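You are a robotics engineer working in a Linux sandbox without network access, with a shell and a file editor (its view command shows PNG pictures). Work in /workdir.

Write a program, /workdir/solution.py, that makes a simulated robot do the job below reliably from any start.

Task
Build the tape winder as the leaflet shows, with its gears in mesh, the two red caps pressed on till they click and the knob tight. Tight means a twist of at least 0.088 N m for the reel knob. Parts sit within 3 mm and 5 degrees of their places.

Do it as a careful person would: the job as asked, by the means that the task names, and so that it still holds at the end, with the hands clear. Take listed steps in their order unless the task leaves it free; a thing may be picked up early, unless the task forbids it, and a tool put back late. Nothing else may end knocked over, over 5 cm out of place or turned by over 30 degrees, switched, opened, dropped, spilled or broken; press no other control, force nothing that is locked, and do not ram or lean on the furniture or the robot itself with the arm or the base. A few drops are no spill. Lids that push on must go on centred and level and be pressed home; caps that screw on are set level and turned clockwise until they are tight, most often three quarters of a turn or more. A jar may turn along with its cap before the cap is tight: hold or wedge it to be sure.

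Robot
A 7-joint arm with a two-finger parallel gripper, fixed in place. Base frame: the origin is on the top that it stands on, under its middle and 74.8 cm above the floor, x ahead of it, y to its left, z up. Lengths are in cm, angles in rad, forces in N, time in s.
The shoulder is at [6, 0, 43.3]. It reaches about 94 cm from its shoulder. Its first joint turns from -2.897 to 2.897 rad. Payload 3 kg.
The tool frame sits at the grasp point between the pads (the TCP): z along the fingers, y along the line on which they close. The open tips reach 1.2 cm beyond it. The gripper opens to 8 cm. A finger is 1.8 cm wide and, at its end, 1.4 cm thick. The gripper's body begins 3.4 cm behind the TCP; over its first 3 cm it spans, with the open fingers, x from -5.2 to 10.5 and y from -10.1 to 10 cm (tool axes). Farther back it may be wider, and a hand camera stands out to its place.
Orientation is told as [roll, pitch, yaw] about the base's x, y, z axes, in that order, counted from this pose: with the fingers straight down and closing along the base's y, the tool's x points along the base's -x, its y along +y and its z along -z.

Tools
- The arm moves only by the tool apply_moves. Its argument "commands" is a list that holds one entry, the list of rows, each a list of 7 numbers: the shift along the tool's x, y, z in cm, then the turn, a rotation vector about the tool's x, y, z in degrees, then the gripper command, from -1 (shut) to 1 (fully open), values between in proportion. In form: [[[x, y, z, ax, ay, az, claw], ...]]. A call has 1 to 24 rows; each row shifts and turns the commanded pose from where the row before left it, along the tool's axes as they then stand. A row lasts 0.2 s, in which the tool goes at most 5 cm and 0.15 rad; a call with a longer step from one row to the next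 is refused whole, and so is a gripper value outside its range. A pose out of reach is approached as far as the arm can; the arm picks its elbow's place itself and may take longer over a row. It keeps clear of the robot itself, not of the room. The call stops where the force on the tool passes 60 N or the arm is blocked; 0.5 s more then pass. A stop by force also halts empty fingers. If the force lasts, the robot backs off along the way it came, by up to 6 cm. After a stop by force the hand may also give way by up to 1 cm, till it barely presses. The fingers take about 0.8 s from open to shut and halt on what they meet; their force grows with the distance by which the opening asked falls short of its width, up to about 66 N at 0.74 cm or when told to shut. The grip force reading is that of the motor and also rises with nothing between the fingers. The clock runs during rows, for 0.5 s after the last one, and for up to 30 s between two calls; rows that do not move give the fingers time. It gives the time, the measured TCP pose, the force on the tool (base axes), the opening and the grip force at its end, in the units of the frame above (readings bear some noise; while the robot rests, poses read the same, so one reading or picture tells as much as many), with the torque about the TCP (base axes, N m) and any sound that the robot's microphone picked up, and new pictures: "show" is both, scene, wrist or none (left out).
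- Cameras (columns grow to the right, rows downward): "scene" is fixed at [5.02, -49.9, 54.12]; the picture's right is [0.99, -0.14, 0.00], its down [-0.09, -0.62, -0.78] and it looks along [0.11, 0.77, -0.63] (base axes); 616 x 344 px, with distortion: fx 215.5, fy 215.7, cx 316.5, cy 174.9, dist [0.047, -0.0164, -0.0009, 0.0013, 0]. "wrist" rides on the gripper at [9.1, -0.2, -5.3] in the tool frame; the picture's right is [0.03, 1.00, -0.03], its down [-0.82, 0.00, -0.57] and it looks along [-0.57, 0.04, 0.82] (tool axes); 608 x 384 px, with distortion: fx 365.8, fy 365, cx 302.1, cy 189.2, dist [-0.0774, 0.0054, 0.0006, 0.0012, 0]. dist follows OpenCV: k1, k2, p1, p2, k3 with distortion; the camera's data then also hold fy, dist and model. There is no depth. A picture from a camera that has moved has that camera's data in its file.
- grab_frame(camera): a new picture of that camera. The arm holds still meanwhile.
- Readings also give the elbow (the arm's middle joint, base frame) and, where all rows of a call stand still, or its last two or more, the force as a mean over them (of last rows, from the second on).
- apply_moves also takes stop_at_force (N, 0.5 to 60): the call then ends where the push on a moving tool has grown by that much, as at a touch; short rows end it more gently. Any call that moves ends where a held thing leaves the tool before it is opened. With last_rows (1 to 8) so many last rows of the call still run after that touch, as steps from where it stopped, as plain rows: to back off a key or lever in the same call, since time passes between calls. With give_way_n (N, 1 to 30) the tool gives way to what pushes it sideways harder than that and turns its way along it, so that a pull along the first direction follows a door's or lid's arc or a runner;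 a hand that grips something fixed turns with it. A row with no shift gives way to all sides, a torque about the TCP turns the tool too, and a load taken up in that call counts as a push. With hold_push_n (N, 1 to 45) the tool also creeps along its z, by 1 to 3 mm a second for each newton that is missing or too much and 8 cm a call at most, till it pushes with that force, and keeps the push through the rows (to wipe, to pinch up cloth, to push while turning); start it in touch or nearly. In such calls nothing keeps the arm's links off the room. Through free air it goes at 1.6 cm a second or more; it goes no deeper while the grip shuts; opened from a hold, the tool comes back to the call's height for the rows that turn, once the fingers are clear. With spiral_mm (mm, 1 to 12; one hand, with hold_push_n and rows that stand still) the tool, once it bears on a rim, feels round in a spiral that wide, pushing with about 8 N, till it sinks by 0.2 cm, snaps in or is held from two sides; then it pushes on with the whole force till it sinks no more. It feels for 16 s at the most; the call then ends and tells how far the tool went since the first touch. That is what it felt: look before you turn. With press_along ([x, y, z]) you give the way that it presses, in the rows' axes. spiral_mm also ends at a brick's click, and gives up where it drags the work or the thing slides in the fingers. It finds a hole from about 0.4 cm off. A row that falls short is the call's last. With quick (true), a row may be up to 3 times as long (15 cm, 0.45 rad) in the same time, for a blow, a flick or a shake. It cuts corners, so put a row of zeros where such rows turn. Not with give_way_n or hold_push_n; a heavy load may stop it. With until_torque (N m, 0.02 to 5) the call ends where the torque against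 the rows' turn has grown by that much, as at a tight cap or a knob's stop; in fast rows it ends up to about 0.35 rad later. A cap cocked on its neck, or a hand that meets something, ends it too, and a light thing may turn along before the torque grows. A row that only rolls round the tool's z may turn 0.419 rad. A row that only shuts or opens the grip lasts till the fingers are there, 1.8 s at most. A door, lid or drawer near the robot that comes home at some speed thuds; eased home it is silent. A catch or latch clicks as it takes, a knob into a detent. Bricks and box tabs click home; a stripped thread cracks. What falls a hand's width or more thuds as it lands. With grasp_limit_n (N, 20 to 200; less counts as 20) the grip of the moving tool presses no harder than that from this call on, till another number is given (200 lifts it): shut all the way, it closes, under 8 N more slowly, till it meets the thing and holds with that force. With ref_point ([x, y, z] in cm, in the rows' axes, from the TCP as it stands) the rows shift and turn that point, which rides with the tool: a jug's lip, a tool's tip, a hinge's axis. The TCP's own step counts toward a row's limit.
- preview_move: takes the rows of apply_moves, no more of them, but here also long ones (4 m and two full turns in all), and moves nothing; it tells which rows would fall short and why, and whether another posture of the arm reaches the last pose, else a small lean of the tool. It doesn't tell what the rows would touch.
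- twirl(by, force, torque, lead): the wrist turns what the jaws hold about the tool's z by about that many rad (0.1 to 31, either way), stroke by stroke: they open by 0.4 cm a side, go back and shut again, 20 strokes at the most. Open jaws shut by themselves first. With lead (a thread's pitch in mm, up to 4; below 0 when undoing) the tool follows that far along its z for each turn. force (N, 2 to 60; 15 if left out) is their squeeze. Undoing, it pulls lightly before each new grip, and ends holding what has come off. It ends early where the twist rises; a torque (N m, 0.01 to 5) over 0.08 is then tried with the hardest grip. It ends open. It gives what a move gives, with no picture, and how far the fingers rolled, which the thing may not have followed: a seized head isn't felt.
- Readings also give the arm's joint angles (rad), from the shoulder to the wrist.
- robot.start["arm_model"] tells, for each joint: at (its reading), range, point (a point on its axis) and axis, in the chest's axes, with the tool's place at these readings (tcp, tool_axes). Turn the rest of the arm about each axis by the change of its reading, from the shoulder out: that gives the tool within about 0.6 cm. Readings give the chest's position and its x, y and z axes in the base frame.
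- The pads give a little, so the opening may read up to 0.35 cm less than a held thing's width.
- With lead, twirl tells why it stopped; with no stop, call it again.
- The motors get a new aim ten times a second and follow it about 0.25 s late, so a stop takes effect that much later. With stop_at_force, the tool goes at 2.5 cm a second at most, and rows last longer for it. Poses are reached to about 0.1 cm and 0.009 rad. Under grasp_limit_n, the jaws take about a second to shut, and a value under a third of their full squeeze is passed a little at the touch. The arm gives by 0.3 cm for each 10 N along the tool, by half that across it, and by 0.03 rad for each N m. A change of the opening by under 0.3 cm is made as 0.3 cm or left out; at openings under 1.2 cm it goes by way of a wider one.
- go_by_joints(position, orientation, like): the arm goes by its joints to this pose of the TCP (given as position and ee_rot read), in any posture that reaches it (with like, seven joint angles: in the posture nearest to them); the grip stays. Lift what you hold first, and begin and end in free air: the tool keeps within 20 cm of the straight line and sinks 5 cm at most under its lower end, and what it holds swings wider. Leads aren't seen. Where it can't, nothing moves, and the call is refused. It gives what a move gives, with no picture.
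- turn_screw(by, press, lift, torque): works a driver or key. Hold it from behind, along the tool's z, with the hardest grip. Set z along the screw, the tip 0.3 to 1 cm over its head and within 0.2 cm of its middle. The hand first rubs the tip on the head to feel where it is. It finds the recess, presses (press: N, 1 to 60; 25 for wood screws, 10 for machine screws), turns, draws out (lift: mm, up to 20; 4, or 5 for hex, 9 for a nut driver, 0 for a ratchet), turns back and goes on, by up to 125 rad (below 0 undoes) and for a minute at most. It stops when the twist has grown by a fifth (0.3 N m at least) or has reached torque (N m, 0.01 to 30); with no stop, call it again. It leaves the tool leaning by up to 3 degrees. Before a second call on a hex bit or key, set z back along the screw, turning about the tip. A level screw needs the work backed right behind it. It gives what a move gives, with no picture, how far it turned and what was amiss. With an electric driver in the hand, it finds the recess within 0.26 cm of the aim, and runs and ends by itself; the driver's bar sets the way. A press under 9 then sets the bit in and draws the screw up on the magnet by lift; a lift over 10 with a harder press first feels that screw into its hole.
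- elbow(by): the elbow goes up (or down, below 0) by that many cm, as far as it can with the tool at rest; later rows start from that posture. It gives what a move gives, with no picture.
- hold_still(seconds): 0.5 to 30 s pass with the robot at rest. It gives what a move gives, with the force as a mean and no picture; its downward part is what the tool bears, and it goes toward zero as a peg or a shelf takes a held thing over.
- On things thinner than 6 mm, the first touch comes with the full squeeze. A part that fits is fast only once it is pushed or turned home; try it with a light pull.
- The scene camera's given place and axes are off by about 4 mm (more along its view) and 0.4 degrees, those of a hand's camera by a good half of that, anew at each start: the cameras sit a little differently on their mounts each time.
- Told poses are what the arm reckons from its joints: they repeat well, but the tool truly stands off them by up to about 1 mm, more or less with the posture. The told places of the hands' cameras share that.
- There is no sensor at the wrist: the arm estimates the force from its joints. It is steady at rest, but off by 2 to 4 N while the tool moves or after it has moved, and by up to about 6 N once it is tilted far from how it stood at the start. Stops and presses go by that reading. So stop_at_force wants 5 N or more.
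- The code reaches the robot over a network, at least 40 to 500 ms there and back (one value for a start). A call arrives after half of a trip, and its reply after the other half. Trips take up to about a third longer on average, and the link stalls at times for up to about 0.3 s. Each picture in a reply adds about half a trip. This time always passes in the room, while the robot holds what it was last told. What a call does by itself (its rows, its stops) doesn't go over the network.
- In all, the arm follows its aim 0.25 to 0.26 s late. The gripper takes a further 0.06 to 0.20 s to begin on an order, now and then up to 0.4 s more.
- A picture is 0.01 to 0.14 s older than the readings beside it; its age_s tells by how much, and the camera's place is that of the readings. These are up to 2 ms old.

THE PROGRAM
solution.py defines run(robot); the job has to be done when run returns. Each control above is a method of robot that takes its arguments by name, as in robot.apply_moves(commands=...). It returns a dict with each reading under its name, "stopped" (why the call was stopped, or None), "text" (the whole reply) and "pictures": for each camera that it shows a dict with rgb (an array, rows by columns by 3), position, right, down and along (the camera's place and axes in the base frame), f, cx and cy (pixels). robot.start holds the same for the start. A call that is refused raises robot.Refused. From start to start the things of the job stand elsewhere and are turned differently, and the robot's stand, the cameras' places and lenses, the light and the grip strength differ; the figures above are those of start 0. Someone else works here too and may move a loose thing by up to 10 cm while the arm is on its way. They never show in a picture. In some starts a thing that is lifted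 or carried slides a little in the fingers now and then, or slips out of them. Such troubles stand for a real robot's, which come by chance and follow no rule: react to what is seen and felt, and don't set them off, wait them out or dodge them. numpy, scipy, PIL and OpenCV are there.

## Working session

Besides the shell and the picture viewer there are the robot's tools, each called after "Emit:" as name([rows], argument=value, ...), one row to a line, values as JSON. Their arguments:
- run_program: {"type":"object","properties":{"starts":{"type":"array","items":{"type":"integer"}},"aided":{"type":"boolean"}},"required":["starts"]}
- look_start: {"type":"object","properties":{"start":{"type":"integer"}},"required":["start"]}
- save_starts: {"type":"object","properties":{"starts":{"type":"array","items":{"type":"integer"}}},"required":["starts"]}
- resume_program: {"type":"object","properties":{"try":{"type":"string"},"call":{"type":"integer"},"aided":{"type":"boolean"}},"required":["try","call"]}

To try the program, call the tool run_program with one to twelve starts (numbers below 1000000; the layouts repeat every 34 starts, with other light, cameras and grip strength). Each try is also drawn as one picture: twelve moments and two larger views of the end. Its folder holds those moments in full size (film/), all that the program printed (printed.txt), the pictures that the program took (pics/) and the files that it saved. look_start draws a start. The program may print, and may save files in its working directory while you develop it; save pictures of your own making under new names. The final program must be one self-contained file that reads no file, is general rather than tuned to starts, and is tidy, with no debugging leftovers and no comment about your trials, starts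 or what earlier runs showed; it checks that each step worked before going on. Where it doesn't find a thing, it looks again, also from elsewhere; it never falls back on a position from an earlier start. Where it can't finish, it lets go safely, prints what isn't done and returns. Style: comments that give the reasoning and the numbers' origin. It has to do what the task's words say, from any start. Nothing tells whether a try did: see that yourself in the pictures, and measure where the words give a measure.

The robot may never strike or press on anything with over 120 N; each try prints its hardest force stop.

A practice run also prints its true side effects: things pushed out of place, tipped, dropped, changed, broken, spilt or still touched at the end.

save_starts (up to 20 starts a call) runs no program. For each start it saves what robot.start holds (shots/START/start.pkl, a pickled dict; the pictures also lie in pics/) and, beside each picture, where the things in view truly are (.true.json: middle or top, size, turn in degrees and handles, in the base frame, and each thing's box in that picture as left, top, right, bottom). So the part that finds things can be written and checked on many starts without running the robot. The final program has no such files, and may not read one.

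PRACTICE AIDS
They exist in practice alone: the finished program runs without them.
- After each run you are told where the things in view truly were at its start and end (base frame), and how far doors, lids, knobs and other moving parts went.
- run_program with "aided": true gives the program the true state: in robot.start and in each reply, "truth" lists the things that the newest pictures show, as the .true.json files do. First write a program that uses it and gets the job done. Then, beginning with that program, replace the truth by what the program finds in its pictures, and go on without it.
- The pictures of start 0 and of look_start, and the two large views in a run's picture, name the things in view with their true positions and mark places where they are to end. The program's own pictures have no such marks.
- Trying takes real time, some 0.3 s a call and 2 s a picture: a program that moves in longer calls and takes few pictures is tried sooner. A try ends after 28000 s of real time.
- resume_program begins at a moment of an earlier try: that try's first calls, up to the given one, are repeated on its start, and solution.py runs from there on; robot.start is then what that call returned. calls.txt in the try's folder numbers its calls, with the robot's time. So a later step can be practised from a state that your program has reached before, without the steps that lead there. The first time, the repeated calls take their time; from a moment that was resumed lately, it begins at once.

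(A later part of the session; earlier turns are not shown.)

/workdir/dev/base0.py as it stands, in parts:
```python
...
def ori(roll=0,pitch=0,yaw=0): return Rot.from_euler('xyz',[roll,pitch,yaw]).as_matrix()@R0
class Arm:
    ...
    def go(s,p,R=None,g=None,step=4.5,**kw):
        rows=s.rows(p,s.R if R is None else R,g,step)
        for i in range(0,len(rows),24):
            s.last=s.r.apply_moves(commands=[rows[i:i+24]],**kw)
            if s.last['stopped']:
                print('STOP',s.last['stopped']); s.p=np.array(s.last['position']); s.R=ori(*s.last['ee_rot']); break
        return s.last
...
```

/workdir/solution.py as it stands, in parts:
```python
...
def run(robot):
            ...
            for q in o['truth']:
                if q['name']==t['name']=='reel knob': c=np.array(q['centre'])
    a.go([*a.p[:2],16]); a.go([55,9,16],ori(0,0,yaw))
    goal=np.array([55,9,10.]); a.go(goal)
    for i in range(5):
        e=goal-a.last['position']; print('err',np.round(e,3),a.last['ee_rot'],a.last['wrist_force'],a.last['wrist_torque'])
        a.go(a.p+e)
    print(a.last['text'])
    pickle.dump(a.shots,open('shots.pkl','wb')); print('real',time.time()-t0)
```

View /workdir/dev/m.png

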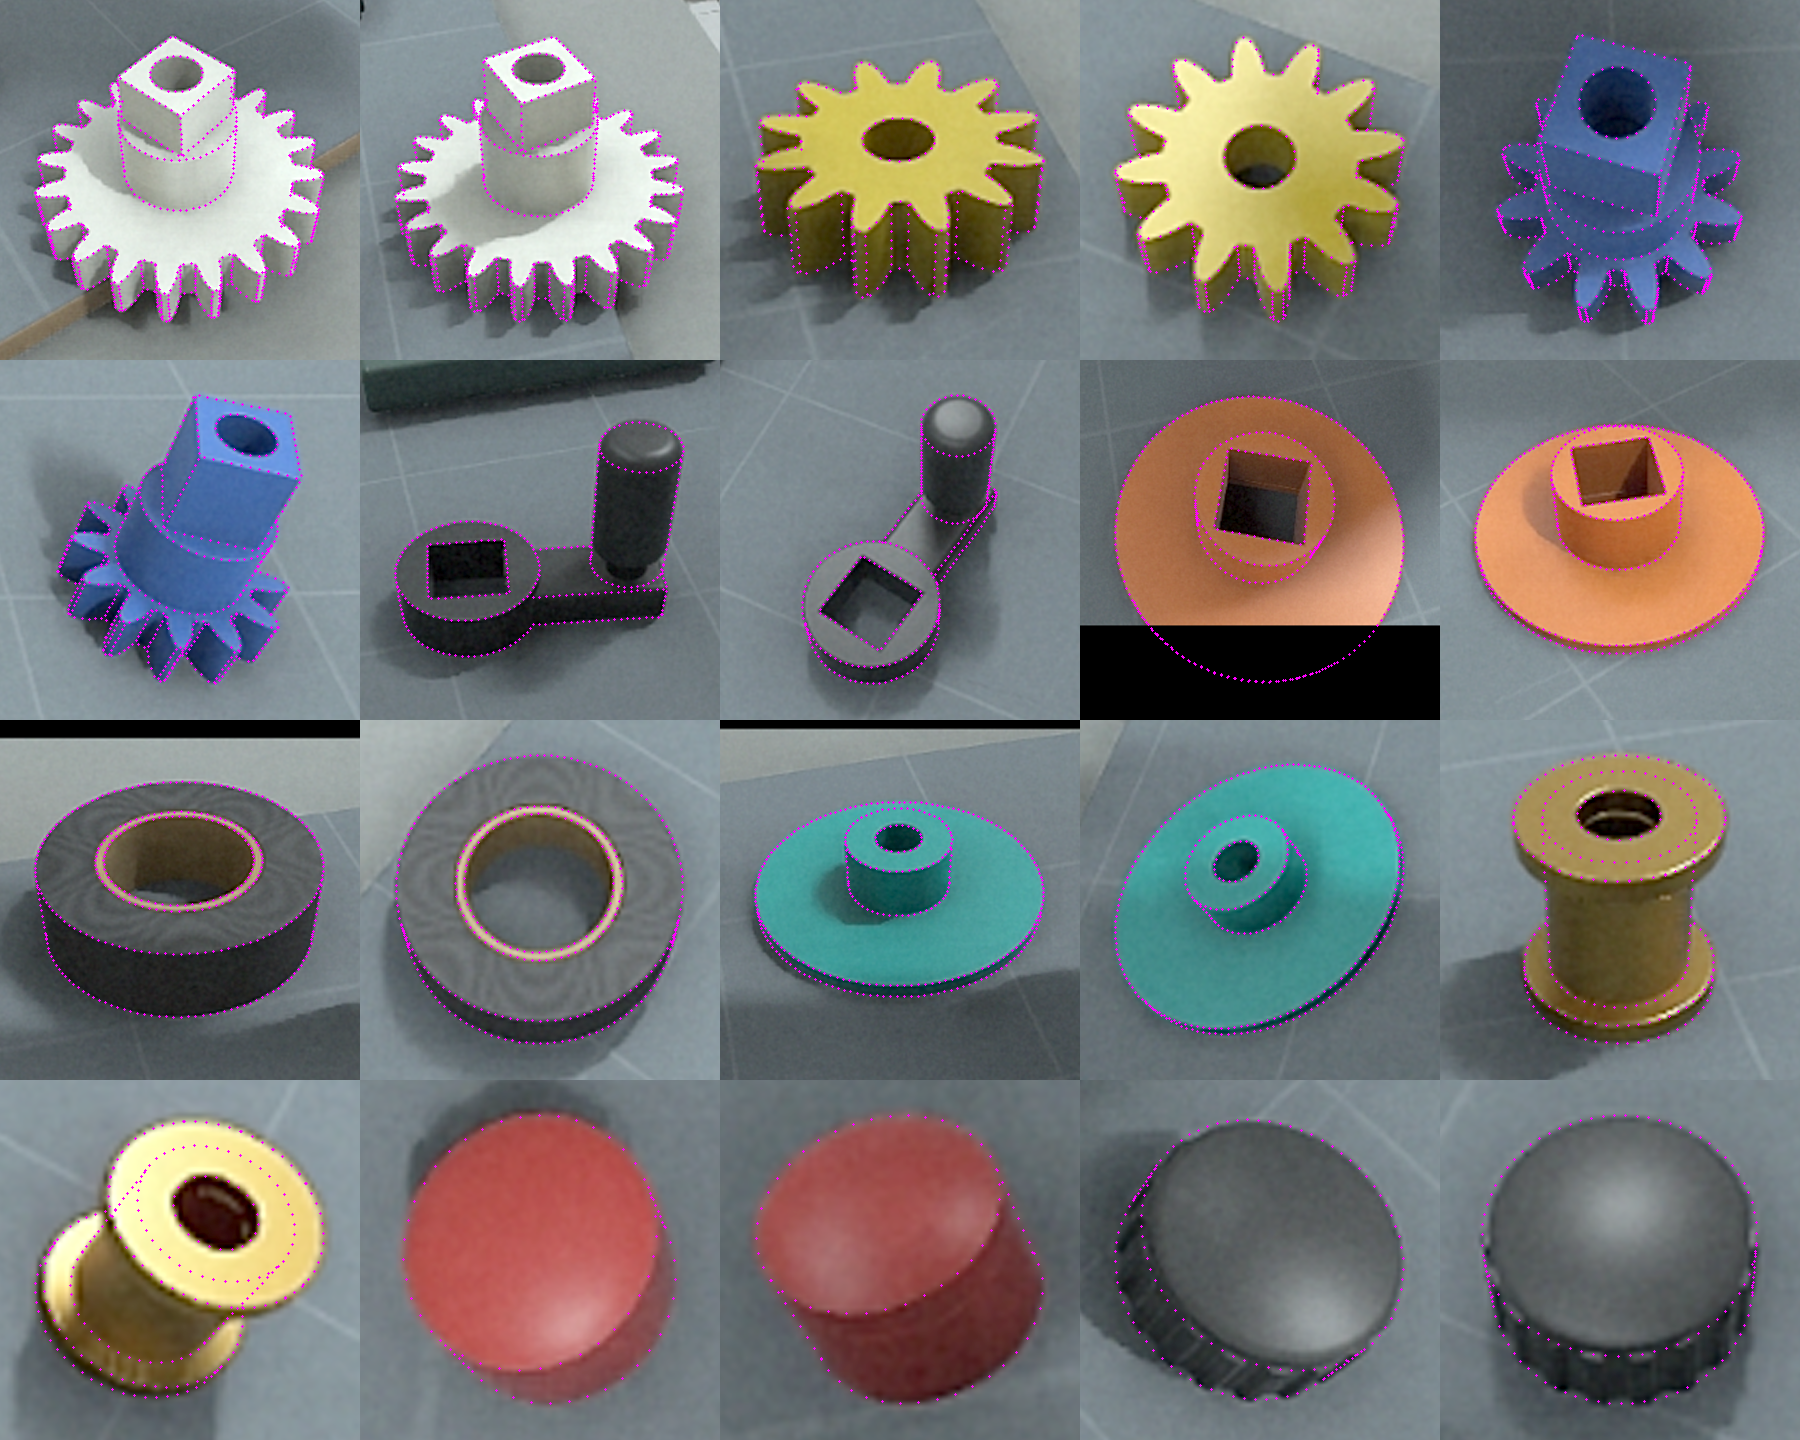

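```bash
cd /workdir && cat dev/base0.py > solution.py; cat >> solution.py <<'E'
def run(robot):
    a=Arm(robot)
    yaw=np.radians(14)
    a.go([50,10,25],ori(0,0,yaw))
    def rep(t):
        l=a.last; e=Rot.from_matrix(ori(*l['ee_rot'])@a.R.T).as_rotvec()
        print(t,'%.1f'%l['time_s'],np.round((l['position']-a.p)*10,1),np.round(e*1000),l['wrist_force'])
    a.go([50,10,14]); rep('arrive')
    a.last=robot.hold_still(seconds=1); rep('hold')
    a.go(a.p); rep('zero')
    for d in(0.02,0.02,0.02,0.02,0.02,-0.02,-0.02,-0.02,-0.02,-0.02,0.05,0.05,-0.05,-0.05,0.1,0.1,-0.1,-0.1,0.3,-0.3):
        a.go(a.p+[0,d,0]); rep('y%+.2f'%d)
    for d in(0.03,0.03,0.03,0.03,-0.03,-0.03,-0.03,-0.03,0.1,-0.1,0.3,-0.3):
        a.go(a.p+[d,0,0]); rep('x%+.2f'%d)
    for k in range(2):
      for d in(-0.5,)*5+(2.5,):
        a.go(a.p+[0,0,d],step=0.25); rep('z%+.2f'%d)
    for d in(-0.5,)*3+(-1.5,3.,):
        a.go(a.p+[0,0,d],step=0.1,stop_at_force=8); rep('zs%+.2f'%d)
    for d in(-1,-1,2,):
        a.go(a.p+[0,0,d],step=0.25); rep('z'); a.last=robot.hold_still(seconds=1); rep('hold')
    print(robot.preview_move(commands=[[[-20,0,0,0,0,0,1],[-25,0,0,0,0,0,1]]]))
    print(robot.preview_move(commands=[[[10,0,0,0,0,0,1]]]))
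    print(robot.preview_move(commands=[[[32,0,0,0,0,0,1],[0,0,12,0,0,0,1]]]))
    o=robot.apply_moves(commands=[[[-4,0,0,0,0,0,1]]*12]); print({k:v for k,v in o.items() if k!='text'}); print(o['text'][:400])
    o=robot.go_by_joints(position=[50,10,20],orientation=[0,0,0.3],like=[0.2,0.2,0,2.4,0,0.5,0]); print(o['text'])
E
```

```text
(no output)
```

Emit:
run_program(starts=[0], aided=true)

```text
start 0: the program ran to its end; ended at 101 s after 65 calls; force stops 0; side effects: none; picture: runs/006_start0/film.png
truly, at the start (base frame, cm): large gear middle [52.7, 1.1, 1.7], turned 29.0 degrees; idler gear middle [41.0, -0.2, 0.5], turned 166.0 degrees; reel gear middle [66.7, 23.0, 2.0], turned 175.0 degrees; crank middle [35.4, 18.3, 1.8], turned 95.0 degrees; lower flange middle [69.5, 11.0, 0.9], turned 170.0 degrees; label tape coil middle [82.2, 20.6, 0.7], turned -39.0 degrees; upper flange middle [76.9, 32.1, 0.7], turned -170.0 degrees; guide roller middle [77.5, 11.8, 1.1], turned -137.0 degrees; spindle cap middle [48.9, 5.9, 0.6], turned -152.0 degrees; reel knob middle [53.7, 13.5, 0.7], turned 65.0 degrees
truly, at the end (base frame, cm): large gear middle [52.7, 1.1, 1.7], turned 29.0 degrees; idler gear middle [41.0, -0.2, 0.5], turned 166.0 degrees; reel gear middle [66.7, 23.0, 2.0], turned 175.0 degrees; crank middle [35.4, 18.3, 1.8], turned 95.0 degrees; lower flange middle [69.5, 11.0, 0.9], turned 170.0 degrees; label tape coil middle [82.2, 20.6, 0.7], turned -39.0 degrees; upper flange middle [76.9, 32.1, 0.7], turned -170.0 degrees; guide roller middle [77.5, 11.8, 1.1], turned -137.0 degrees; spindle cap middle [48.9, 5.9, 0.6], turned -152.0 degrees; reel knob middle [53.7, 13.5, 0.7], turned 65.0 degrees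; work board middle [52.8, 15.5, -0.4], turned 14.0 degrees; winder base middle [51.6, 20.2, 3.8], turned 14.0 degrees; leaflet middle [50.7, 44.2, 12.2], turned 14.0 degrees
[66.7, 23.0, 2.0], 'size': [3.4, 3.4, 3.8], 'yaw': 175.0, 'tilt': 0, 'foot_top_z': [0.0, 3.9]}, {'name': 'crank', 'centre': [35.4, 18.3, 1.8], 'size': [4.8, 2.6, 3.4], 'yaw': 95.0, 'tilt': 0, 'foot_top_z': [0.0, 3.5]}, {'name': 'lower flange', 'centre': [69.5, 11.0, 0.9], 'size': [5.4, 5.4, 1.6], 'yaw': 170.0, 'tilt': 0, 'foot_top_z': [0.0, 1.7]}, {'name': 'label tape coil', 'centre': [82.2, 20.6, 0.7], 'size': [4.6, 4.6, 1.3], 'yaw': -39.0, 'tilt': 0, 'foot_top_z': [0.0, 1.4]}, {'name': 'upper flange', 'centre': [76.9, 32.1, 0.7], 'size': [5.4, 5.4, 1.2], 'yaw': -170.0, 'tilt': 0, 'foot_top_z': [0.0, 1.3]}, {'name': 'guide roller', 'centre': [77.5, 11.8, 1.1], 'size': [2.1, 2.1, 2.1], 'yaw': -137.0, 'tilt': 0, 'foot_top_z': [0.0, 2.1]}, {'name': 'spindle cap', 'centre': [48.9, 5.9, 0.6], 'size': [1.4, 1.4, 1.1], 'yaw': -152.0, 'tilt': 0, 'foot_top_z': [0.0, 1.2]}, {'name': 'reel knob', 'centre': [53.7, 13.5, 0.7], 'size': [2.7, 2.7, 1.3], 'yaw': 65.0, 'tilt': 0, 'foot_top_z': [0.0, 1.4]}, {'name': 'orange t-shirt', 'centre': [101.7, 34.3, 1.4], 'corners': [[110.8, 37.0, 0.9], [96.0, 43.8, 0.2], [91.7, 26.0, -0.3], [106.1, 24.0, 0.7]], 'top_z': 5.7, 'own_corners': [[105.1, 30.0, -0.5], [101.0, 34.5, -0.6], [106.8, 38.9, -0.7], [91.6, 27.2, -0.7]], 'lies_open': 0.22, 'neck': [97.1, 37.8, -0.6]}, {'name': 'work board', 'centre': [52.8, 15.5, -0.4], 'size': [64.9, 29.3, 0.8], 'yaw': 14.0, 'tilt': 0, 'foot_top_z': [-0.8, 0.0]}, {'name': 'winder base', 'centre': [51.6, 20.2, 3.8], 'size': [19.1, 8.6, 7.5], 'yaw': 14.0, 'tilt': 0, 'foot_top_z': [0.0, 7.5]}, {'name': 'leaflet', 'centre': [50.7, 44.2, 12.2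], 'size': [41.2, 18.9, 26.0], 'yaw': 14.0, 'tilt': 0, 'foot_top_z': [-0.8, 25.2]}], 'pictures': {}}
time_s: 96.5
position: [84.13, 18.52, 14.12]
ee_rot: [0.0, -0.004, 0.242]
wrist_force: [-1.9, 0.0, -0.6]
wrist_torque: [-0.04, -0.18, 0.1]
gripper_width: 7.99
gripper_force: 0.0
joint angles: [0.18, 1.436, 0.192, 0.471, -0.202, 1.241, 0.028]
elbow: [37.59, 7.32, 39.49]
out of reach, approached as far as the arm can: row 9 (row 9: the arm is stretched; short by 0.8 cm and 0.0 rad)
joints allow a tu
time_s: 101.1
position: [49.98, 10.02, 20.02]
ee_rot: [-0.002, 0.002, 0.304]
wrist_force: [0.3, -0.1, -0.9]
wrist_torque: [-0.02, 0.25, 0.03]
gripper_width: 7.99
gripper_force: 0.0
joint angles: [0.325, 0.182, -0.094, 2.56, 0.038, 0.401, -0.106]
elbow: [19.28, 3.69, 72.9]
chest position: [-0.01, -0.0, 43.3]
chest axes: [[1.0, 0.0, 0.0], [0.0, 1.0, 0.0], [0.0, 0.0, 1.0]]
```

```bash
cd /workdir; head -62 runs/006_start0/printed.txt
```

```text
arrive 4.1 [-0.7  0.2  0.1] [-3.  1. -2.] [-2.0, 0.2, -0.6]
hold 6.0 [-0.8  0.1  0.4] [-2. -0. -2.] [-1.9, 0.1, -0.9]
zero 7.2 [-0.8  0.1  0.4] [-2. -0. -2.] [-1.9, 0.2, -1.1]
y+0.02 8.3 [-0.8 -0.1  0.4] [-2. -0. -2.] [-1.9, 0.1, -1.0]
y+0.02 9.5 [-0.6  0.8 -0.1] [-2. -0. -2.] [-1.9, 0.3, -0.5]
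y+0.02 10.7 [-0.6  0.6 -0.1] [-2. -0. -2.] [-1.9, 0.3, -0.4]
y+0.02 11.8 [-0.6  0.4 -0.1] [-2. -0. -2.] [-2.0, 0.3, -0.4]
y+0.02 12.9 [-0.6  0.2 -0.1] [-2. -0. -2.] [-1.9, 0.3, -0.5]
y-0.02 14.0 [-0.6  0.4 -0.1] [-2. -0. -2.] [-2.0, 0.3, -0.5]
y-0.02 15.2 [-0.6  0.6 -0.1] [-2. -0. -2.] [-2.0, 0.3, -0.4]
y-0.02 16.3 [-0.6  0.8 -0.1] [-2. -0. -2.] [-2.0, 0.3, -0.6]
y-0.02 17.5 [-0.6  1.  -0.1] [-2. -0. -2.] [-2.0, 0.4, -0.5]
y-0.02 18.6 [0.  0.6 0. ] [-2. -0. -2.] [-1.2, -0.5, 0.2]
y+0.05 19.7 [0.1 0.1 0.2] [-2. -0. -2.] [-1.2, -0.5, 0.2]
y+0.05 20.8 [0.1 0.6 0.2] [-2. -0. -2.] [-1.2, -0.3, 0.1]
y-0.05 22.0 [-0.4  0.   0.1] [-2. -0. -2.] [-1.8, 0.6, -0.2]
y-0.05 23.1 [-0.4  0.5  0.1] [-2. -0. -2.] [-1.9, 0.5, -0.2]
y+0.10 24.3 [0.2 0.3 0.2] [-2. -0. -2.] [-1.7, 0.7, -0.3]
y+0.10 25.4 [0.  0.6 0.2] [-2. -0. -2.] [-1.9, 0.6, -0.3]
y-0.10 26.6 [-0.1  0.3 -0.1] [-2. -0. -2.] [-1.8, 1.0, 0.3]
y-0.10 27.8 [-0.2  0.6 -0.2] [-2. -0. -2.] [-1.5, 1.0, -0.4]
y+0.30 28.9 [-0.7  0.   0. ] [-2. -0. -2.] [-1.9, 0.5, 0.1]
y-0.30 30.0 [-0.4  0.6  0. ] [-2. -0. -2.] [-2.6, 0.9, -1.3]
x+0.03 31.1 [-0.2  0.6  0. ] [-2. -0. -2.] [-2.7, 0.9, -1.7]
x+0.03 32.2 [ 0.   0.4 -0.1] [-2. -0. -2.] [-2.1, 0.3, -1.7]
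x+0.03 33.4 [-0.3  0.4 -0.1] [-2. -0. -2.] [-2.2, 0.3, -1.8]
x+0.03 34.5 [-0.6  0.4 -0.1] [-2. -0. -2.] [-2.2, 0.2, -1.8]
x-0.03 35.6 [-0.3  0.4 -0.1] [-2. -0. -2.] [-2.1, 0.3, -1.8]
x-0.03 36.8 [ 0.   0.4 -0.1] [-2. -0. -2.] [-2.2, 0.3, -1.8]
x-0.03 37.9 [ 0.3  0.4 -0.1] [-2. -0. -2.] [-2.3, 0.3, -1.8]
x-0.03 39.1 [-0.5  0.5  0.1] [-2. -0. -2.] [-1.4, 0.4, -1.6]
x+0.10 40.2 [-0.4  0.4  0. ] [-2. -0. -2.] [-2.0, 0.6, -0.8]
x-0.10 41.4 [-0.4  0.5 -0.1] [-2. -0. -2.] [-1.4, 0.4, -0.8]
x+0.30 42.5 [-0.4  0.1 -0.2] [-2. -0. -2.] [-2.1, 0.9, 0.5]
x-0.30 43.7 [-0.2  0.5 -0.3] [-2. -0. -2.] [-0.8, 0.6, -0.3]
z-0.50 45.0 [0.4 0.5 0.2] [-2. -0. -2.] [-0.7, -0.2, 0.4]
z-0.50 46.3 [-0.3  0.2  0. ] [-2. -0. -2.] [-1.3, 0.9, 1.2]
z-0.50 47.6 [-0.2  0.1  0.7] [-2. -0. -2.] [-0.7, 0.5, 0.1]
z-0.50 49.0 [-0.2  0.5  0. ] [-2. -0. -2.] [-0.5, -0.4, 0.8]
z-0.50 50.4 [-0.3  0.3  0. ] [-2. -0. -2.] [-0.5, 0.8, -0.2]
z+2.50 53.3 [-0.3  0.3 -0.3] [-2. -0. -2.] [-0.5, 0.8, -1.8]
z-0.50 54.6 [0.2 0.7 0.5] [-2. -0. -2.] [-0.7, 0.4, -0.4]
z-0.50 55.9 [-0.2  0.3  0.5] [-2. -0. -2.] [-0.5, 0.4, 0.1]
z-0.50 57.3 [-0.4  0.3  0. ] [-2. -0. -2.] [-1.3, 0.5, 0.4]
z-0.50 58.6 [-0.5  0.5  0.1] [-2. -0. -2.] [-1.2, 0.5, 0.7]
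z-0.50 59.9 [ 0.4 -0.1  0.4] [-2. -0. -2.] [-1.6, 0.0, 0.1]
z+2.50 62.8 [-0.8  0.3 -0.2] [-2. -0. -2.] [-1.8, 0.1, -1.0]
zs-0.50 64.7 [-0.2  0.4  0.4] [-2. -0. -2.] [-1.1, 0.1, 0.8]
zs-0.50 66.7 [-0.5  0.2 -0.1] [-2. -0. -2.] [-0.9, 0.8, 0.9]
zs-0.50 68.6 [-0.2  0.4  0.2] [-2. -0. -2.] [-1.0, -0.3, -0.3]
zs-1.50 72.5 [-0.1 -0.2  0.3] [-2. -0. -2.] [-1.9, 0.5, 0.9]
zs+3.00 80.3 [-0.3  0.4 -0.4] [-2. -0. -2.] [-1.5, 0.2, -1.1]
z 82.0 [0.  0.4 0.2] [-2. -0. -2.] [-0.2, -0.2, 0.5]
hold 83.9 [-0.2  0.4  0.1] [-2. -0. -2.] [-0.1, 0.0, 0.4]
z 85.7 [-0.5  0.7  0.2] [-2. -0. -2.] [-1.9, 1.0, 0.7]
hold 87.7 [-0.4  0.6  0.4] [-2. -0. -2.] [-1.8, 0.9, 0.8]
z 90.2 [0.1 0.5 0.4] [-2. -0. -2.] [-0.7, -0.4, -1.6]
hold 92.2 [0.2 0.6 0.4] [-2. -0. -2.] [-0.7, -0.3, -1.6]
{'stopped': None, 'text': 'would fall short: row 2 (row 2: the arm is stretched; short by 9.8 cm and 0.0 rad; no clear posture reaches the last pose from here)', 'would fall short': 'row 2 (row 2: the arm is stretched; short by 9.8 cm and 0.0 rad; no clear posture reaches the last pose from here)', 'truth': [{'name': 'large gear', 'centre': [52.7, 1.1, 1.7], 'size': [5.3, 5.3, 3.3], 'yaw': 29.0, 'tilt': 0, 'foot_top_z': [0.0, 3.3]}, {'name': 'idler gear', 'centre': [41.0, -0.2, 0.5], 'size': [3.4, 3.4, 1.0], 'yaw': 166.0, 'tilt': 0, 'foot_top_z': [0.0, 1.0]}, {'name': 'reel gear', 'centre': [66.7, 23.0, 2.0], 'size': [3.4, 3.4, 3.8], 'yaw': 175.0, 'tilt': 0, 'foot_top_z': [0.0, 3.9]}, {'name': 'crank', 'centre': [35.4, 18.3, 1.8], 'size': [4.8, 2.6, 3.4], 'yaw': 95.0, 'tilt': 0, 'foot_top_z': [0.0, 3.5]}, {'name': 'lower flange', 'centre': [69.5, 11.0, 0.9], 'size': [5.4, 5.4, 1.6], 'yaw': 170.0, 'tilt': 0, 'foot_top_z': [0.0, 1.7]}, {'name': 'label tape coil', 'centre': [82.2, 20.6, 0.7], 'size': [4.6, 4.6, 1.3], 'yaw':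 -39.0, 'tilt': 0, 'foot_top_z': [0.0, 1.4]}, {'name': 'upper flange', 'centre': [76.9, 32.1, 0.7], 'size': [5.4, 5.4, 1.2], 'yaw': -170.0, 'tilt': 0, 'foot_top_z': [0.0, 1.3]}, {'name': 'guide roller', 'centre': [77.5, 11.8, 1.1], 'size': [2.1, 2.1, 2.1], 'yaw': -137.0, 'tilt': 0, 'foot_top_z': [0.0, 2.1]}, {'name': 'spindle cap', 'centre': [48.9, 5.9, 0.6], 'size': [1.4, 1.4, 1.1], 'yaw': -152.0, 'tilt': 0, 'foot_top_z': [0.0, 1.2]}, {'name': 'reel knob', 'centre': [53.7, 13.5, 0.7], 'size': [2.7, 2.7, 1.3], 'yaw': 65.0, 'tilt': 0, 'foot_top_z': [0.0, 1.4]}, {'name': 'work board', 'centre': [52.8, 15.5, -0.4], 'size': [64.9, 29.3, 0.8], 'yaw': 14.0, 'tilt': 0, 'foot_top_z': [-0.8, 0.0]}, {'name': 'winder base', 'centre': [51.6, 20.2, 3.8], 'size': [19.1, 8.6, 7.5], 'yaw': 14.0, 'tilt': 0, 'foot_top_z': [0.0, 7.5]}, {'name': 'leaflet', 'centre': [50.7, 44.2, 12.2], 'size': [41.2, 18.9, 26.0], 'yaw': 14.0, 'tilt': 0, 'foot_top_z': [-0.8, 25.2]}], 'pictures': {}}
{'stopped': None, 'text': 'every row is in reach', 'every row is in reach': '', 'truth': [{'name': 'large gear', 'centre': [52.7, 1.1, 1.7], 'size': [5.3, 5.3, 3.3], 'yaw': 29.0, 'tilt': 0, 'foot_top_z': [0.0, 3.3]}, {'name': 'idler gear', 'centre': [41.0, -0.2, 0.5], 'size': [3.4, 3.4, 1.0], 'yaw': 166.0, 'tilt': 0, 'foot_top_z': [0.0, 1.0]}, {'name': 'reel gear', 'centre': [66.7, 23.0, 2.0], 'size': [3.4, 3.4, 3.8], 'yaw': 175.0, 'tilt': 0, 'foot_top_z': [0.0, 3.9]}, {'name': 'crank', 'centre': [35.4, 18.3, 1.8], 'size': [4.8, 2.6, 3.4], 'yaw': 95.0, 'tilt': 0, 'foot_top_z': [0.0, 3.5]}, {'name': 'lower flange', 'centre': [69.5, 11.0, 0.9], 'size': [5.4, 5.4, 1.6], 'yaw': 170.0, 'tilt': 0, 'foot_top_z': [0.0, 1.7]}, {'name': 'label tape coil', 'centre': [82.2, 20.6, 0.7], 'size': [4.6, 4.6, 1.3], 'yaw': -39.0,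 'tilt': 0, 'foot_top_z': [0.0, 1.4]}, {'name': 'upper flange', 'centre': [76.9, 32.1, 0.7], 'size': [5.4, 5.4, 1.2], 'yaw': -170.0, 'tilt': 0, 'foot_top_z': [0.0, 1.3]}, {'name': 'guide roller', 'centre': [77.5, 11.8, 1.1], 'size': [2.1, 2.1, 2.1], 'yaw': -137.0, 'tilt': 0, 'foot_top_z': [0.0, 2.1]}, {'name': 'spindle cap', 'centre': [48.9, 5.9, 0.6], 'size': [1.4, 1.4, 1.1], 'yaw': -152.0, 'tilt': 0, 'foot_top_z': [0.0, 1.2]}, {'name': 'reel knob', 'centre': [53.7, 13.5, 0.7], 'size': [2.7, 2.7, 1.3], 'yaw': 65.0, 'tilt': 0, 'foot_top_z': [0.0, 1.4]}, {'name': 'work board', 'centre': [52.8, 15.5, -0.4], 'size': [64.9, 29.3, 0.8], 'yaw': 14.0, 'tilt': 0, 'foot_top_z': [-0.8, 0.0]}, {'name': 'winder base', 'centre': [51.6, 20.2, 3.8], 'size': [19.1, 8.6, 7.5], 'yaw': 14.0, 'tilt': 0, 'foot_top_z': [0.0, 7.5]}, {'name': 'leaflet', 'centre': [50.7, 44.2, 12.2], 'size': [41.2, 18.9, 26.0], 'yaw': 14.0, 'tilt': 0, 'foot_top_z': [-0.8, 25.2]}], 'pictures': {}}
{'stopped': None, 'text': "would fall short: row 1, 2 (row 1: the arm would meet the robot's body; short by 7.3 cm and 0.0 rad; no clear posture reaches the last pose from here)", 'would fall short': "row 1, 2 (row 1: the arm would meet the robot's body; short by 7.3 cm and 0.0 rad; no clear posture reaches the last pose from here)", 'truth': [{'name': 'large gear', 'centre': [52.7, 1.1, 1.7], 'size': [5.3, 5.3, 3.3], 'yaw': 29.0, 'tilt': 0, 'foot_top_z': [0.0, 3.3]}, {'name': 'idler gear', 'centre': [41.0, -0.2, 0.5], 'size': [3.4, 3.4, 1.0], 'yaw': 166.0, 'tilt': 0, 'foot_top_z': [0.0, 1.0]}, {'name': 'reel gear', 'centre': [66.7, 23.0, 2.0], 'size': [3.4, 3.4, 3.8], 'yaw': 175.0, 'tilt': 0, 'foot_top_z': [0.0, 3.9]}, {'name': 'crank', 'centre': [35.4, 18.3, 1.8], 'size': [4.8, 2.6, 3.4], 'yaw': 95.0, 'tilt': 0, 'foot_top_z':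 [0.0, 3.5]}, {'name': 'lower flange', 'centre': [69.5, 11.0, 0.9], 'size': [5.4, 5.4, 1.6], 'yaw': 170.0, 'tilt': 0, 'foot_top_z': [0.0, 1.7]}, {'name': 'label tape coil', 'centre': [82.2, 20.6, 0.7], 'size': [4.6, 4.6, 1.3], 'yaw': -39.0, 'tilt': 0, 'foot_top_z': [0.0, 1.4]}, {'name': 'upper flange', 'centre': [76.9, 32.1, 0.7], 'size': [5.4, 5.4, 1.2], 'yaw': -170.0, 'tilt': 0, 'foot_top_z': [0.0, 1.3]}, {'name': 'guide roller', 'centre': [77.5, 11.8, 1.1], 'size': [2.1, 2.1, 2.1], 'yaw': -137.0, 'tilt': 0, 'foot_top_z': [0.0, 2.1]}, {'name': 'spindle cap', 'centre': [48.9, 5.9, 0.6], 'size': [1.4, 1.4, 1.1], 'yaw': -152.0, 'tilt': 0, 'foot_top_z': [0.0, 1.2]}, {'name': 'reel knob', 'centre': [53.7, 13.5, 0.7], 'size': [2.7, 2.7, 1.3], 'yaw': 65.0, 'tilt': 0, 'foot_top_z': [0.0, 1.4]}, {'name': 'work board', 'centre': [52.8, 15.5, -0.4], 'size': [64.9, 29.3, 0.8], 'yaw': 14.0, 'tilt': 0, 'foot_top_z': [-0.8, 0.0]}, {'name': 'winder base', 'centre': [51.6, 20.2, 3.8], 'size': [19.1, 8.6, 7.5], 'yaw': 14.0, 'tilt': 0, 'foot_top_z': [0.0, 7.5]}, {'name': 'leaflet', 'centre': [50.7, 44.2, 12.2], 'size': [41.2, 18.9, 26.0], 'yaw': 14.0, 'tilt': 0, 'foot_top_z': [-0.8, 25.2]}], 'pictures': {}}
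{'stopped': None, 'time_s': 96.5, 'position': [84.13, 18.52, 14.12], 'ee_rot': [0.0, -0.004, 0.242], 'wrist_force': [-1.9, 0.0, -0.6], 'wrist_torque': [-0.04, -0.18, 0.1], 'gripper_width': 7.99, 'gripper_force': 0.0, 'joint angles': [0.18, 1.436, 0.192, 0.471, -0.202, 1.241, 0.028], 'elbow': [37.59, 7.32, 39.49], 'out of reach, approached as far as the arm can': 'row 9 (row 9: the arm is stretched; short by 0.8 cm and 0.0 rad)', "joints allow a turn about the tool's z of": [2.094, -3.665], 'chest position': [-0.01, -0.0, 43.3], 'chest axes': [[1.0, 0.0, 0.0], [0.0, 1.0, 0.0], [0.0, 0.0, 1.0]], 'truth': [{'name': 'large gear', 'centre': [52.7, 1.1, 1.7], 'size': [5.3, 5.3, 3.3], 'yaw': 29.0, 'tilt': 0, 'foot_top_z': [0.0, 3.3]}, {'name': 'idler gear', 'centre': [41.0, -0.2, 0.5], 'size': [3.4, 3.4, 1.0], 'yaw': 166.0, 'tilt': 0, 'foot_top_z': [0.0, 1.0]}, {'name': 'reel gear', 'centre': [66.7, 23.0, 2.0], 'size': [3.4, 3.4, 3.8], 'yaw': 175.0, 'tilt': 0, 'foot_top_z': [0.0, 3.9]}, {'name': 'crank', 'centre': [35.4, 18.3, 1.8], 'size': [4.8, 2.6, 3.4], 'yaw': 95.0, 'tilt': 0, 'foot_top_z': [0.0, 3.5]}, {'name': 'lower flange', 'centre': [69.5, 11.0, 0.9], 'size': [5.4, 5.4, 1.6], 'yaw': 170.0, 'tilt': 0, 'foot_top_z': [0.0, 1.7]}, {'name': 'label tape coil', 'centre': [82.2, 20.6, 0.7], 'size': [4.6, 4.6, 1.3], 'yaw': -39.0, 'tilt': 0, 'foot_top_z': [0.0, 1.4]}, {'name': 'upper flange', 'centre': [76.9, 32.1, 0.7], 'size': [5.4, 5.4, 1.2], 'yaw': -170.0, 'tilt': 0, 'foot_top_z': [0.0, 1.3]}, {'name': 'guide roller', 'centre': [77.5, 11.8, 1.1], 'size': [2.1, 2.1, 2.1], 'yaw': -137.0, 'tilt': 0, 'foot_top_z': [0.0, 2.1]}, {'name': 'spindle cap', 'centre': [48.9, 5.9, 0.6], 'size': [1.4, 1.4, 1.1], 'yaw': -152.0, 'tilt': 0, 'foot_top_z': [0.0, 1.2]}, {'name': 'reel knob', 'centre':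 [53.7, 13.5, 0.7], 'size': [2.7, 2.7, 1.3], 'yaw': 65.0, 'tilt': 0, 'foot_top_z': [0.0, 1.4]}, {'name': 'orange t-shirt', 'centre': [101.7, 34.3, 1.4], 'corners': [[110.8, 37.0, 0.9], [96.0, 43.8, 0.2], [91.7, 26.0, -0.3], [106.1, 24.0, 0.7]], 'top_z': 5.7, 'own_corners': [[105.1, 30.0, -0.5], [101.0, 34.5, -0.6], [106.8, 38.9, -0.7], [91.6, 27.2, -0.7]], 'lies_open': 0.22, 'neck': [97.1, 37.8, -0.6]}, {'name': 'work board', 'centre': [52.8, 15.5, -0.4], 'size': [64.9, 29.3, 0.8], 'yaw': 14.0, 'tilt': 0, 'foot_top_z': [-0.8, 0.0]}, {'name': 'winder base', 'centre': [51.6, 20.2, 3.8], 'size': [19.1, 8.6, 7.5], 'yaw': 14.0, 'tilt': 0, 'foot_top_z': [0.0, 7.5]}, {'name': 'leaflet', 'centre': [50.7, 44.2, 12.2], 'size': [41.2, 18.9, 26.0], 'yaw': 14.0, 'tilt': 0, 'foot_top_z': [-0.8, 25.2]}], 'pictures': {}}
```

```bash
cd /workdir && cat dev/base0.py > dev/exp1.py; cat >> dev/exp1.py <<'E'
s=.957; yaw=np.radians(14.28); u=np.array([np.cos(yaw),np.sin(yaw),0]); v=np.array([-np.sin(yaw),np.cos(yaw),0]); Z=np.array([0,0,1.])
B=np.array([51.548,20.19,0.03])
STD={'stopped','text','time_s','position','ee_rot','wrist_force','wrist_torque','gripper_width','gripper_force','joint angles','elbow','chest position','chest axes','truth','pictures',"joints allow a turn about the tool's z of",'stops so far'}
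J=[('large',(52.655,1.131),28.75,2.5,1.4,(-6.192,0,1.6),5.75),('reel',(66.735,22.992),175.57-180,2.7,1.4,(.93,0,1.6),7.8),
('idler',(40.942,-.201),165.83-165,.2,3.4,(-2.13,0,1.6),3.35),('cap',(48.875,5.856),0,.2,1.5,(-2.13,0,2.65),3.35),
('crank',(35.271,19.377),95.03,.2,2.7,(-6.192,0,4.0),5.75),('roller',(77.453,11.749),10,.9,2.2,(7.609,-1.602,3.8),6.55),
('cap',(22.8,14.7),130,.2,1.5,(-6.192,0,5.05),5.75),('lower',(69.453,11.006),170.2-180,.45,2.4,(.93,0,4.),7.8),
('coil',(82.202,20.582),14,.25,4.8,(.93,0,4.3),7.8),('upper',(76.922,32.028),14,.45,2.,(.93,0,5.7),7.8),('knob',(53.708,13.559),100,.2,2.8,(.93,0,7.05),7.8)]
def run(robot):
    a=Arm(robot)
    def rep(t,ref=None):
        l=a.last
        print('  ',t,np.round((np.array(l['position'])-(a.p if ref is None else ref))*10,1),l['wrist_force'],l['wrist_torque'][2],l['gripper_width'],l['gripper_force'],(l['stopped'] or '')[:90],{k:x for k,x in l.items() if k not in STD})
    def sync(): a.p=np.array(a.last['position']); 
    def shot(tag):
        o=robot.grab_frame(camera='wrist'); pic=dict(o['pictures']['wrist']); pic.update(tag=tag,tcp=a.last['position'],ee_rot=a.last['ee_rot'],w=a.last['gripper_width']); a.shots.append(pic); return o
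    if a.p[2]>25: a.go([50,5,25],ori(0,0,0))
    for name,xy,gy,tip,w,seat,top in J[FROM:TO]:
        print(name)
        if name=='knob':
            a.go([50,8,16],ori(0,0,0)); o=shot('x'); xy=[t for t in o['truth'] if t['name']=='reel knob'][0]['centre'][:2]
        g=np.array([*xy,0.04+tip*s+1.2]); R=ori(0,0,np.radians(gy)); op=(w*s+1.4)/4-1
        a.go([*a.p[:2],15]); 
        if xy[0]<30: a.go([35,15,15],R)
        a.go([*xy,15 if xy[0]<80 else 12],R,g=op); a.go(g+Z*2.5,step=2.5); shot(name+' hover')
        a.go(g,step=.5,stop_at_force=8); rep('down'); shot(name+' open')
        a.go(a.p,g=-1,grasp_limit_n=200 if name in('cap',) else 35); rep('grip'); shot(name+' grip')
        a.go(a.p+Z*2,step=1); shot(name+' lift')
        t=B+s*(seat[0]*u+seat[1]*v+(seat[2]+tip)*Z)+1.2*Z
        a.go([*a.p[:2],g[2]+9.5]); 
        if xy[0]<30: a.go([35,15,a.p[2]],R)
        a.go([*t[:2],a.p[2]],ori(0,0,yaw)); shot(name+' high')
        a.go(t+Z*((top-seat[2])*s+.4),step=1); rep('over'); shot(name+' over')
        while a.p[2]>t[2]-.3 and not a.last['stopped']:
            a.go([*t[:2],max(t[2]-.31,a.p[2]-1)],step=.15,stop_at_force=7); rep('ins',t)
        shot(name+' in')
        if name=='cap':
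            for f in(12,20,30,44):
                a.last=robot.apply_moves(commands=[[[0,0,0,0,0,0,-1]]*6],hold_push_n=f); sync(); rep('push',t)
                if 'click' in a.last['text']: break
            shot('cap pushed'); a.go(a.p+Z*.0); rep('zero',t)
        if name=='knob':
            for k in range(2):
                a.last=robot.twirl(by=6.3,force=25,torque=0.12,lead=1.0); sync(); rep('twirl',t)
        a.go(a.p,g=(w*s+.8)/4-1); rep('open',t); sync(); a.R=ori(*a.last['ee_rot']); a.go([*a.p[:2],12],step=2); o=shot(name+' done')
        for q in o['truth']:
            if name in q['name'].split() or q['name']=='winder base': print('     ',q['name'],q['centre'],q['yaw'],q['tilt'],q['foot_top_z'])
        pickle.dump(a.shots,open('shots.pkl','wb'))
E
(cat dev/exp1.py; echo "FROM,TO=0,11") | sed "s/print('STOP',s.last\['stopped'\]); //" > solution.py
```

```text
(no output)
```

Emit:
run_program(starts=[0], aided=true)

```text
start 0: the program ran to its end; ended at 460 s after 264 calls; force stops 0; side effects: pressed on job shelves with the arm or base; picture: runs/007_start0/film.png
truly, at the start (base frame, cm): large gear middle [52.7, 1.1, 1.7], turned 29.0 degrees; idler gear middle [41.0, -0.2, 0.5], turned 166.0 degrees; reel gear middle [66.7, 23.0, 2.0], turned 175.0 degrees; crank middle [35.4, 18.3, 1.8], turned 95.0 degrees; lower flange middle [69.5, 11.0, 0.9], turned 170.0 degrees; label tape coil middle [82.2, 20.6, 0.7], turned -39.0 degrees; upper flange middle [76.9, 32.1, 0.7], turned -170.0 degrees; guide roller middle [77.5, 11.8, 1.1], turned -137.0 degrees; spindle cap middle [48.9, 5.9, 0.6], turned -152.0 degrees; reel knob middle [53.7, 13.5, 0.7], turned 65.0 degrees
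truly, at the end (base frame, cm): large gear middle [45.8, 18.7, 3.2], turned 16.0 degrees; idler gear middle [49.5, 19.7, 2.1], turned 179.0 degrees; crank middle [44.6, 18.3, 5.6], turned 16.0 degrees; lower flange middle [52.4, 20.4, 4.7], turned -166.0 degrees; label tape coil middle [82.2, 20.6, 0.7], turned -39.0 degrees; upper flange middle [52.3, 20.4, 6.1], turned -174.0 degrees; guide roller middle [58.9, 20.5, 4.7], turned -132.0 degrees; spindle cap middle [49.5, 19.7, 3.2], turned -135.0 degrees; reel knob middle [52.3, 20.4, 7.8], turned -22.0 degrees; winder base middle [51.5, 20.2, 3.8], turned 14.0 degrees; work board middle [52.8, 15.5, -0.4], turned 14.0 degrees; leaflet middle [50.7, 44.2, 12.2], turned 14.0 degrees
}
      label tape coil [82.2, 20.6, 0.7] -39.0 0 [0.0, 1.4]
      winder base [51.5, 20.2, 3.8] 14.0 0 [0.0, 7.5]
upper
   down [-2.6 -0.3  0.5] [-2.3, 1.3, -0.3] -0.04 3.33 0.0  {'hardest press of base, trunk or arm so far': '131 N'}
   grip [-2.5 -0.3  0.6] [-2.4, 1.4, -0.1] -0.04 1.82 30.6  {'mean force': [-2.32, 1.39, -0.21], 'hardest press of base, trunk or arm so far': '131 N'}
   over [-0.   0.3  0.4] [-1.5, 0.0, -0.1] 0.12 1.82 31.0  {'hardest press of base, trunk or arm so far': '131 N'}
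   ins [ 0.5  0.7 20.7] [-2.2, 0.1, 0.4] 0.0 1.82 30.8 stopped in row 5: the force on the tool changed by as much as was asked; the commanded pos {'hardest press of base, trunk or arm so far': '131 N', 'stopped in row 5': "the force on the tool changed by as much as was asked; the commanded pose now lies on the row's line, as far along as the tool got"}
   open [-0.2  0.2 20.8] [-1.2, 0.7, 0.1] -0.05 2.71 0.0  {'mean force': [-1.59, 0.56, 0.22], 'hardest press of base, trunk or arm so far': '131 N'}
      upper flange [52.3, 20.4, 6.1] -174.0 0 [5.5, 6.7]
      winder base [51.5, 20.2, 3.8] 14.0 0 [0.0, 7.5]
knob
   down [-0.1 -0.3 -0.4] [-1.7, 0.4, 0.3] -0.05 4.12 0.0  {'hardest press of base, trunk or arm so far': '131 N'}
   grip [-0.1 -0.3 -0.2] [-1.9, 0.5, 0.4] -0.05 2.57 31.1  {'mean force': [-1.79, 0.44, 0.34], 'hardest press of base, trunk or arm so far': '131 N'}
   over [ 0.3  0.  -0.3] [-1.5, -0.4, 0.8] 0.03 2.57 31.3  {'hardest press of base, trunk or arm so far': '131 N'}
   ins [-0.2 -0.2  5. ] [-2.0, 1.4, -0.3] 0.07 2.57 31.0 stopped in row 6: the force on the tool changed by as much as was asked; the commanded pos {'hardest press of base, trunk or arm so far': '131 N', 'stopped in row 6': "the force on the tool changed by as much as was asked; the commanded pose now lies on the row's line, as far along as the tool got"}
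   twirl [-0.2 -0.1  4. ] [-1.5, 0.6, -0.7] 0.04 3.99 0.1  {'mean force': [-1.45, 0.65, -0.64], 'hardest press of base, trunk or arm so far': '131 N', 'fingers rolled': 6.301, 'strokes': 4}
   twirl [-0.7 -0.5  2.8] [-1.4, 1.7, -0.9] -0.12 4.09 0.0  {'mean force': [-1.47, 1.89, -0.86], 'hardest press of base, trunk or arm so far': '131 N', 'fingers rolled': 6.301, 'strokes': 4}
   open [-0.7 -0.5  2.8] [-1.4, 1.8, -0.9] -0.12 3.56 0.1  {'mean force': [-1.42, 1.81, -0.86], 'hardest press of base, trunk or arm so far': '131 N'}
      reel knob [52.3, 20.4, 7.8] -22.0 0 [7.1, 8.5]
      winder base [51.5, 20.2, 3.8] 14.0 0 [0.0, 7.5]
```

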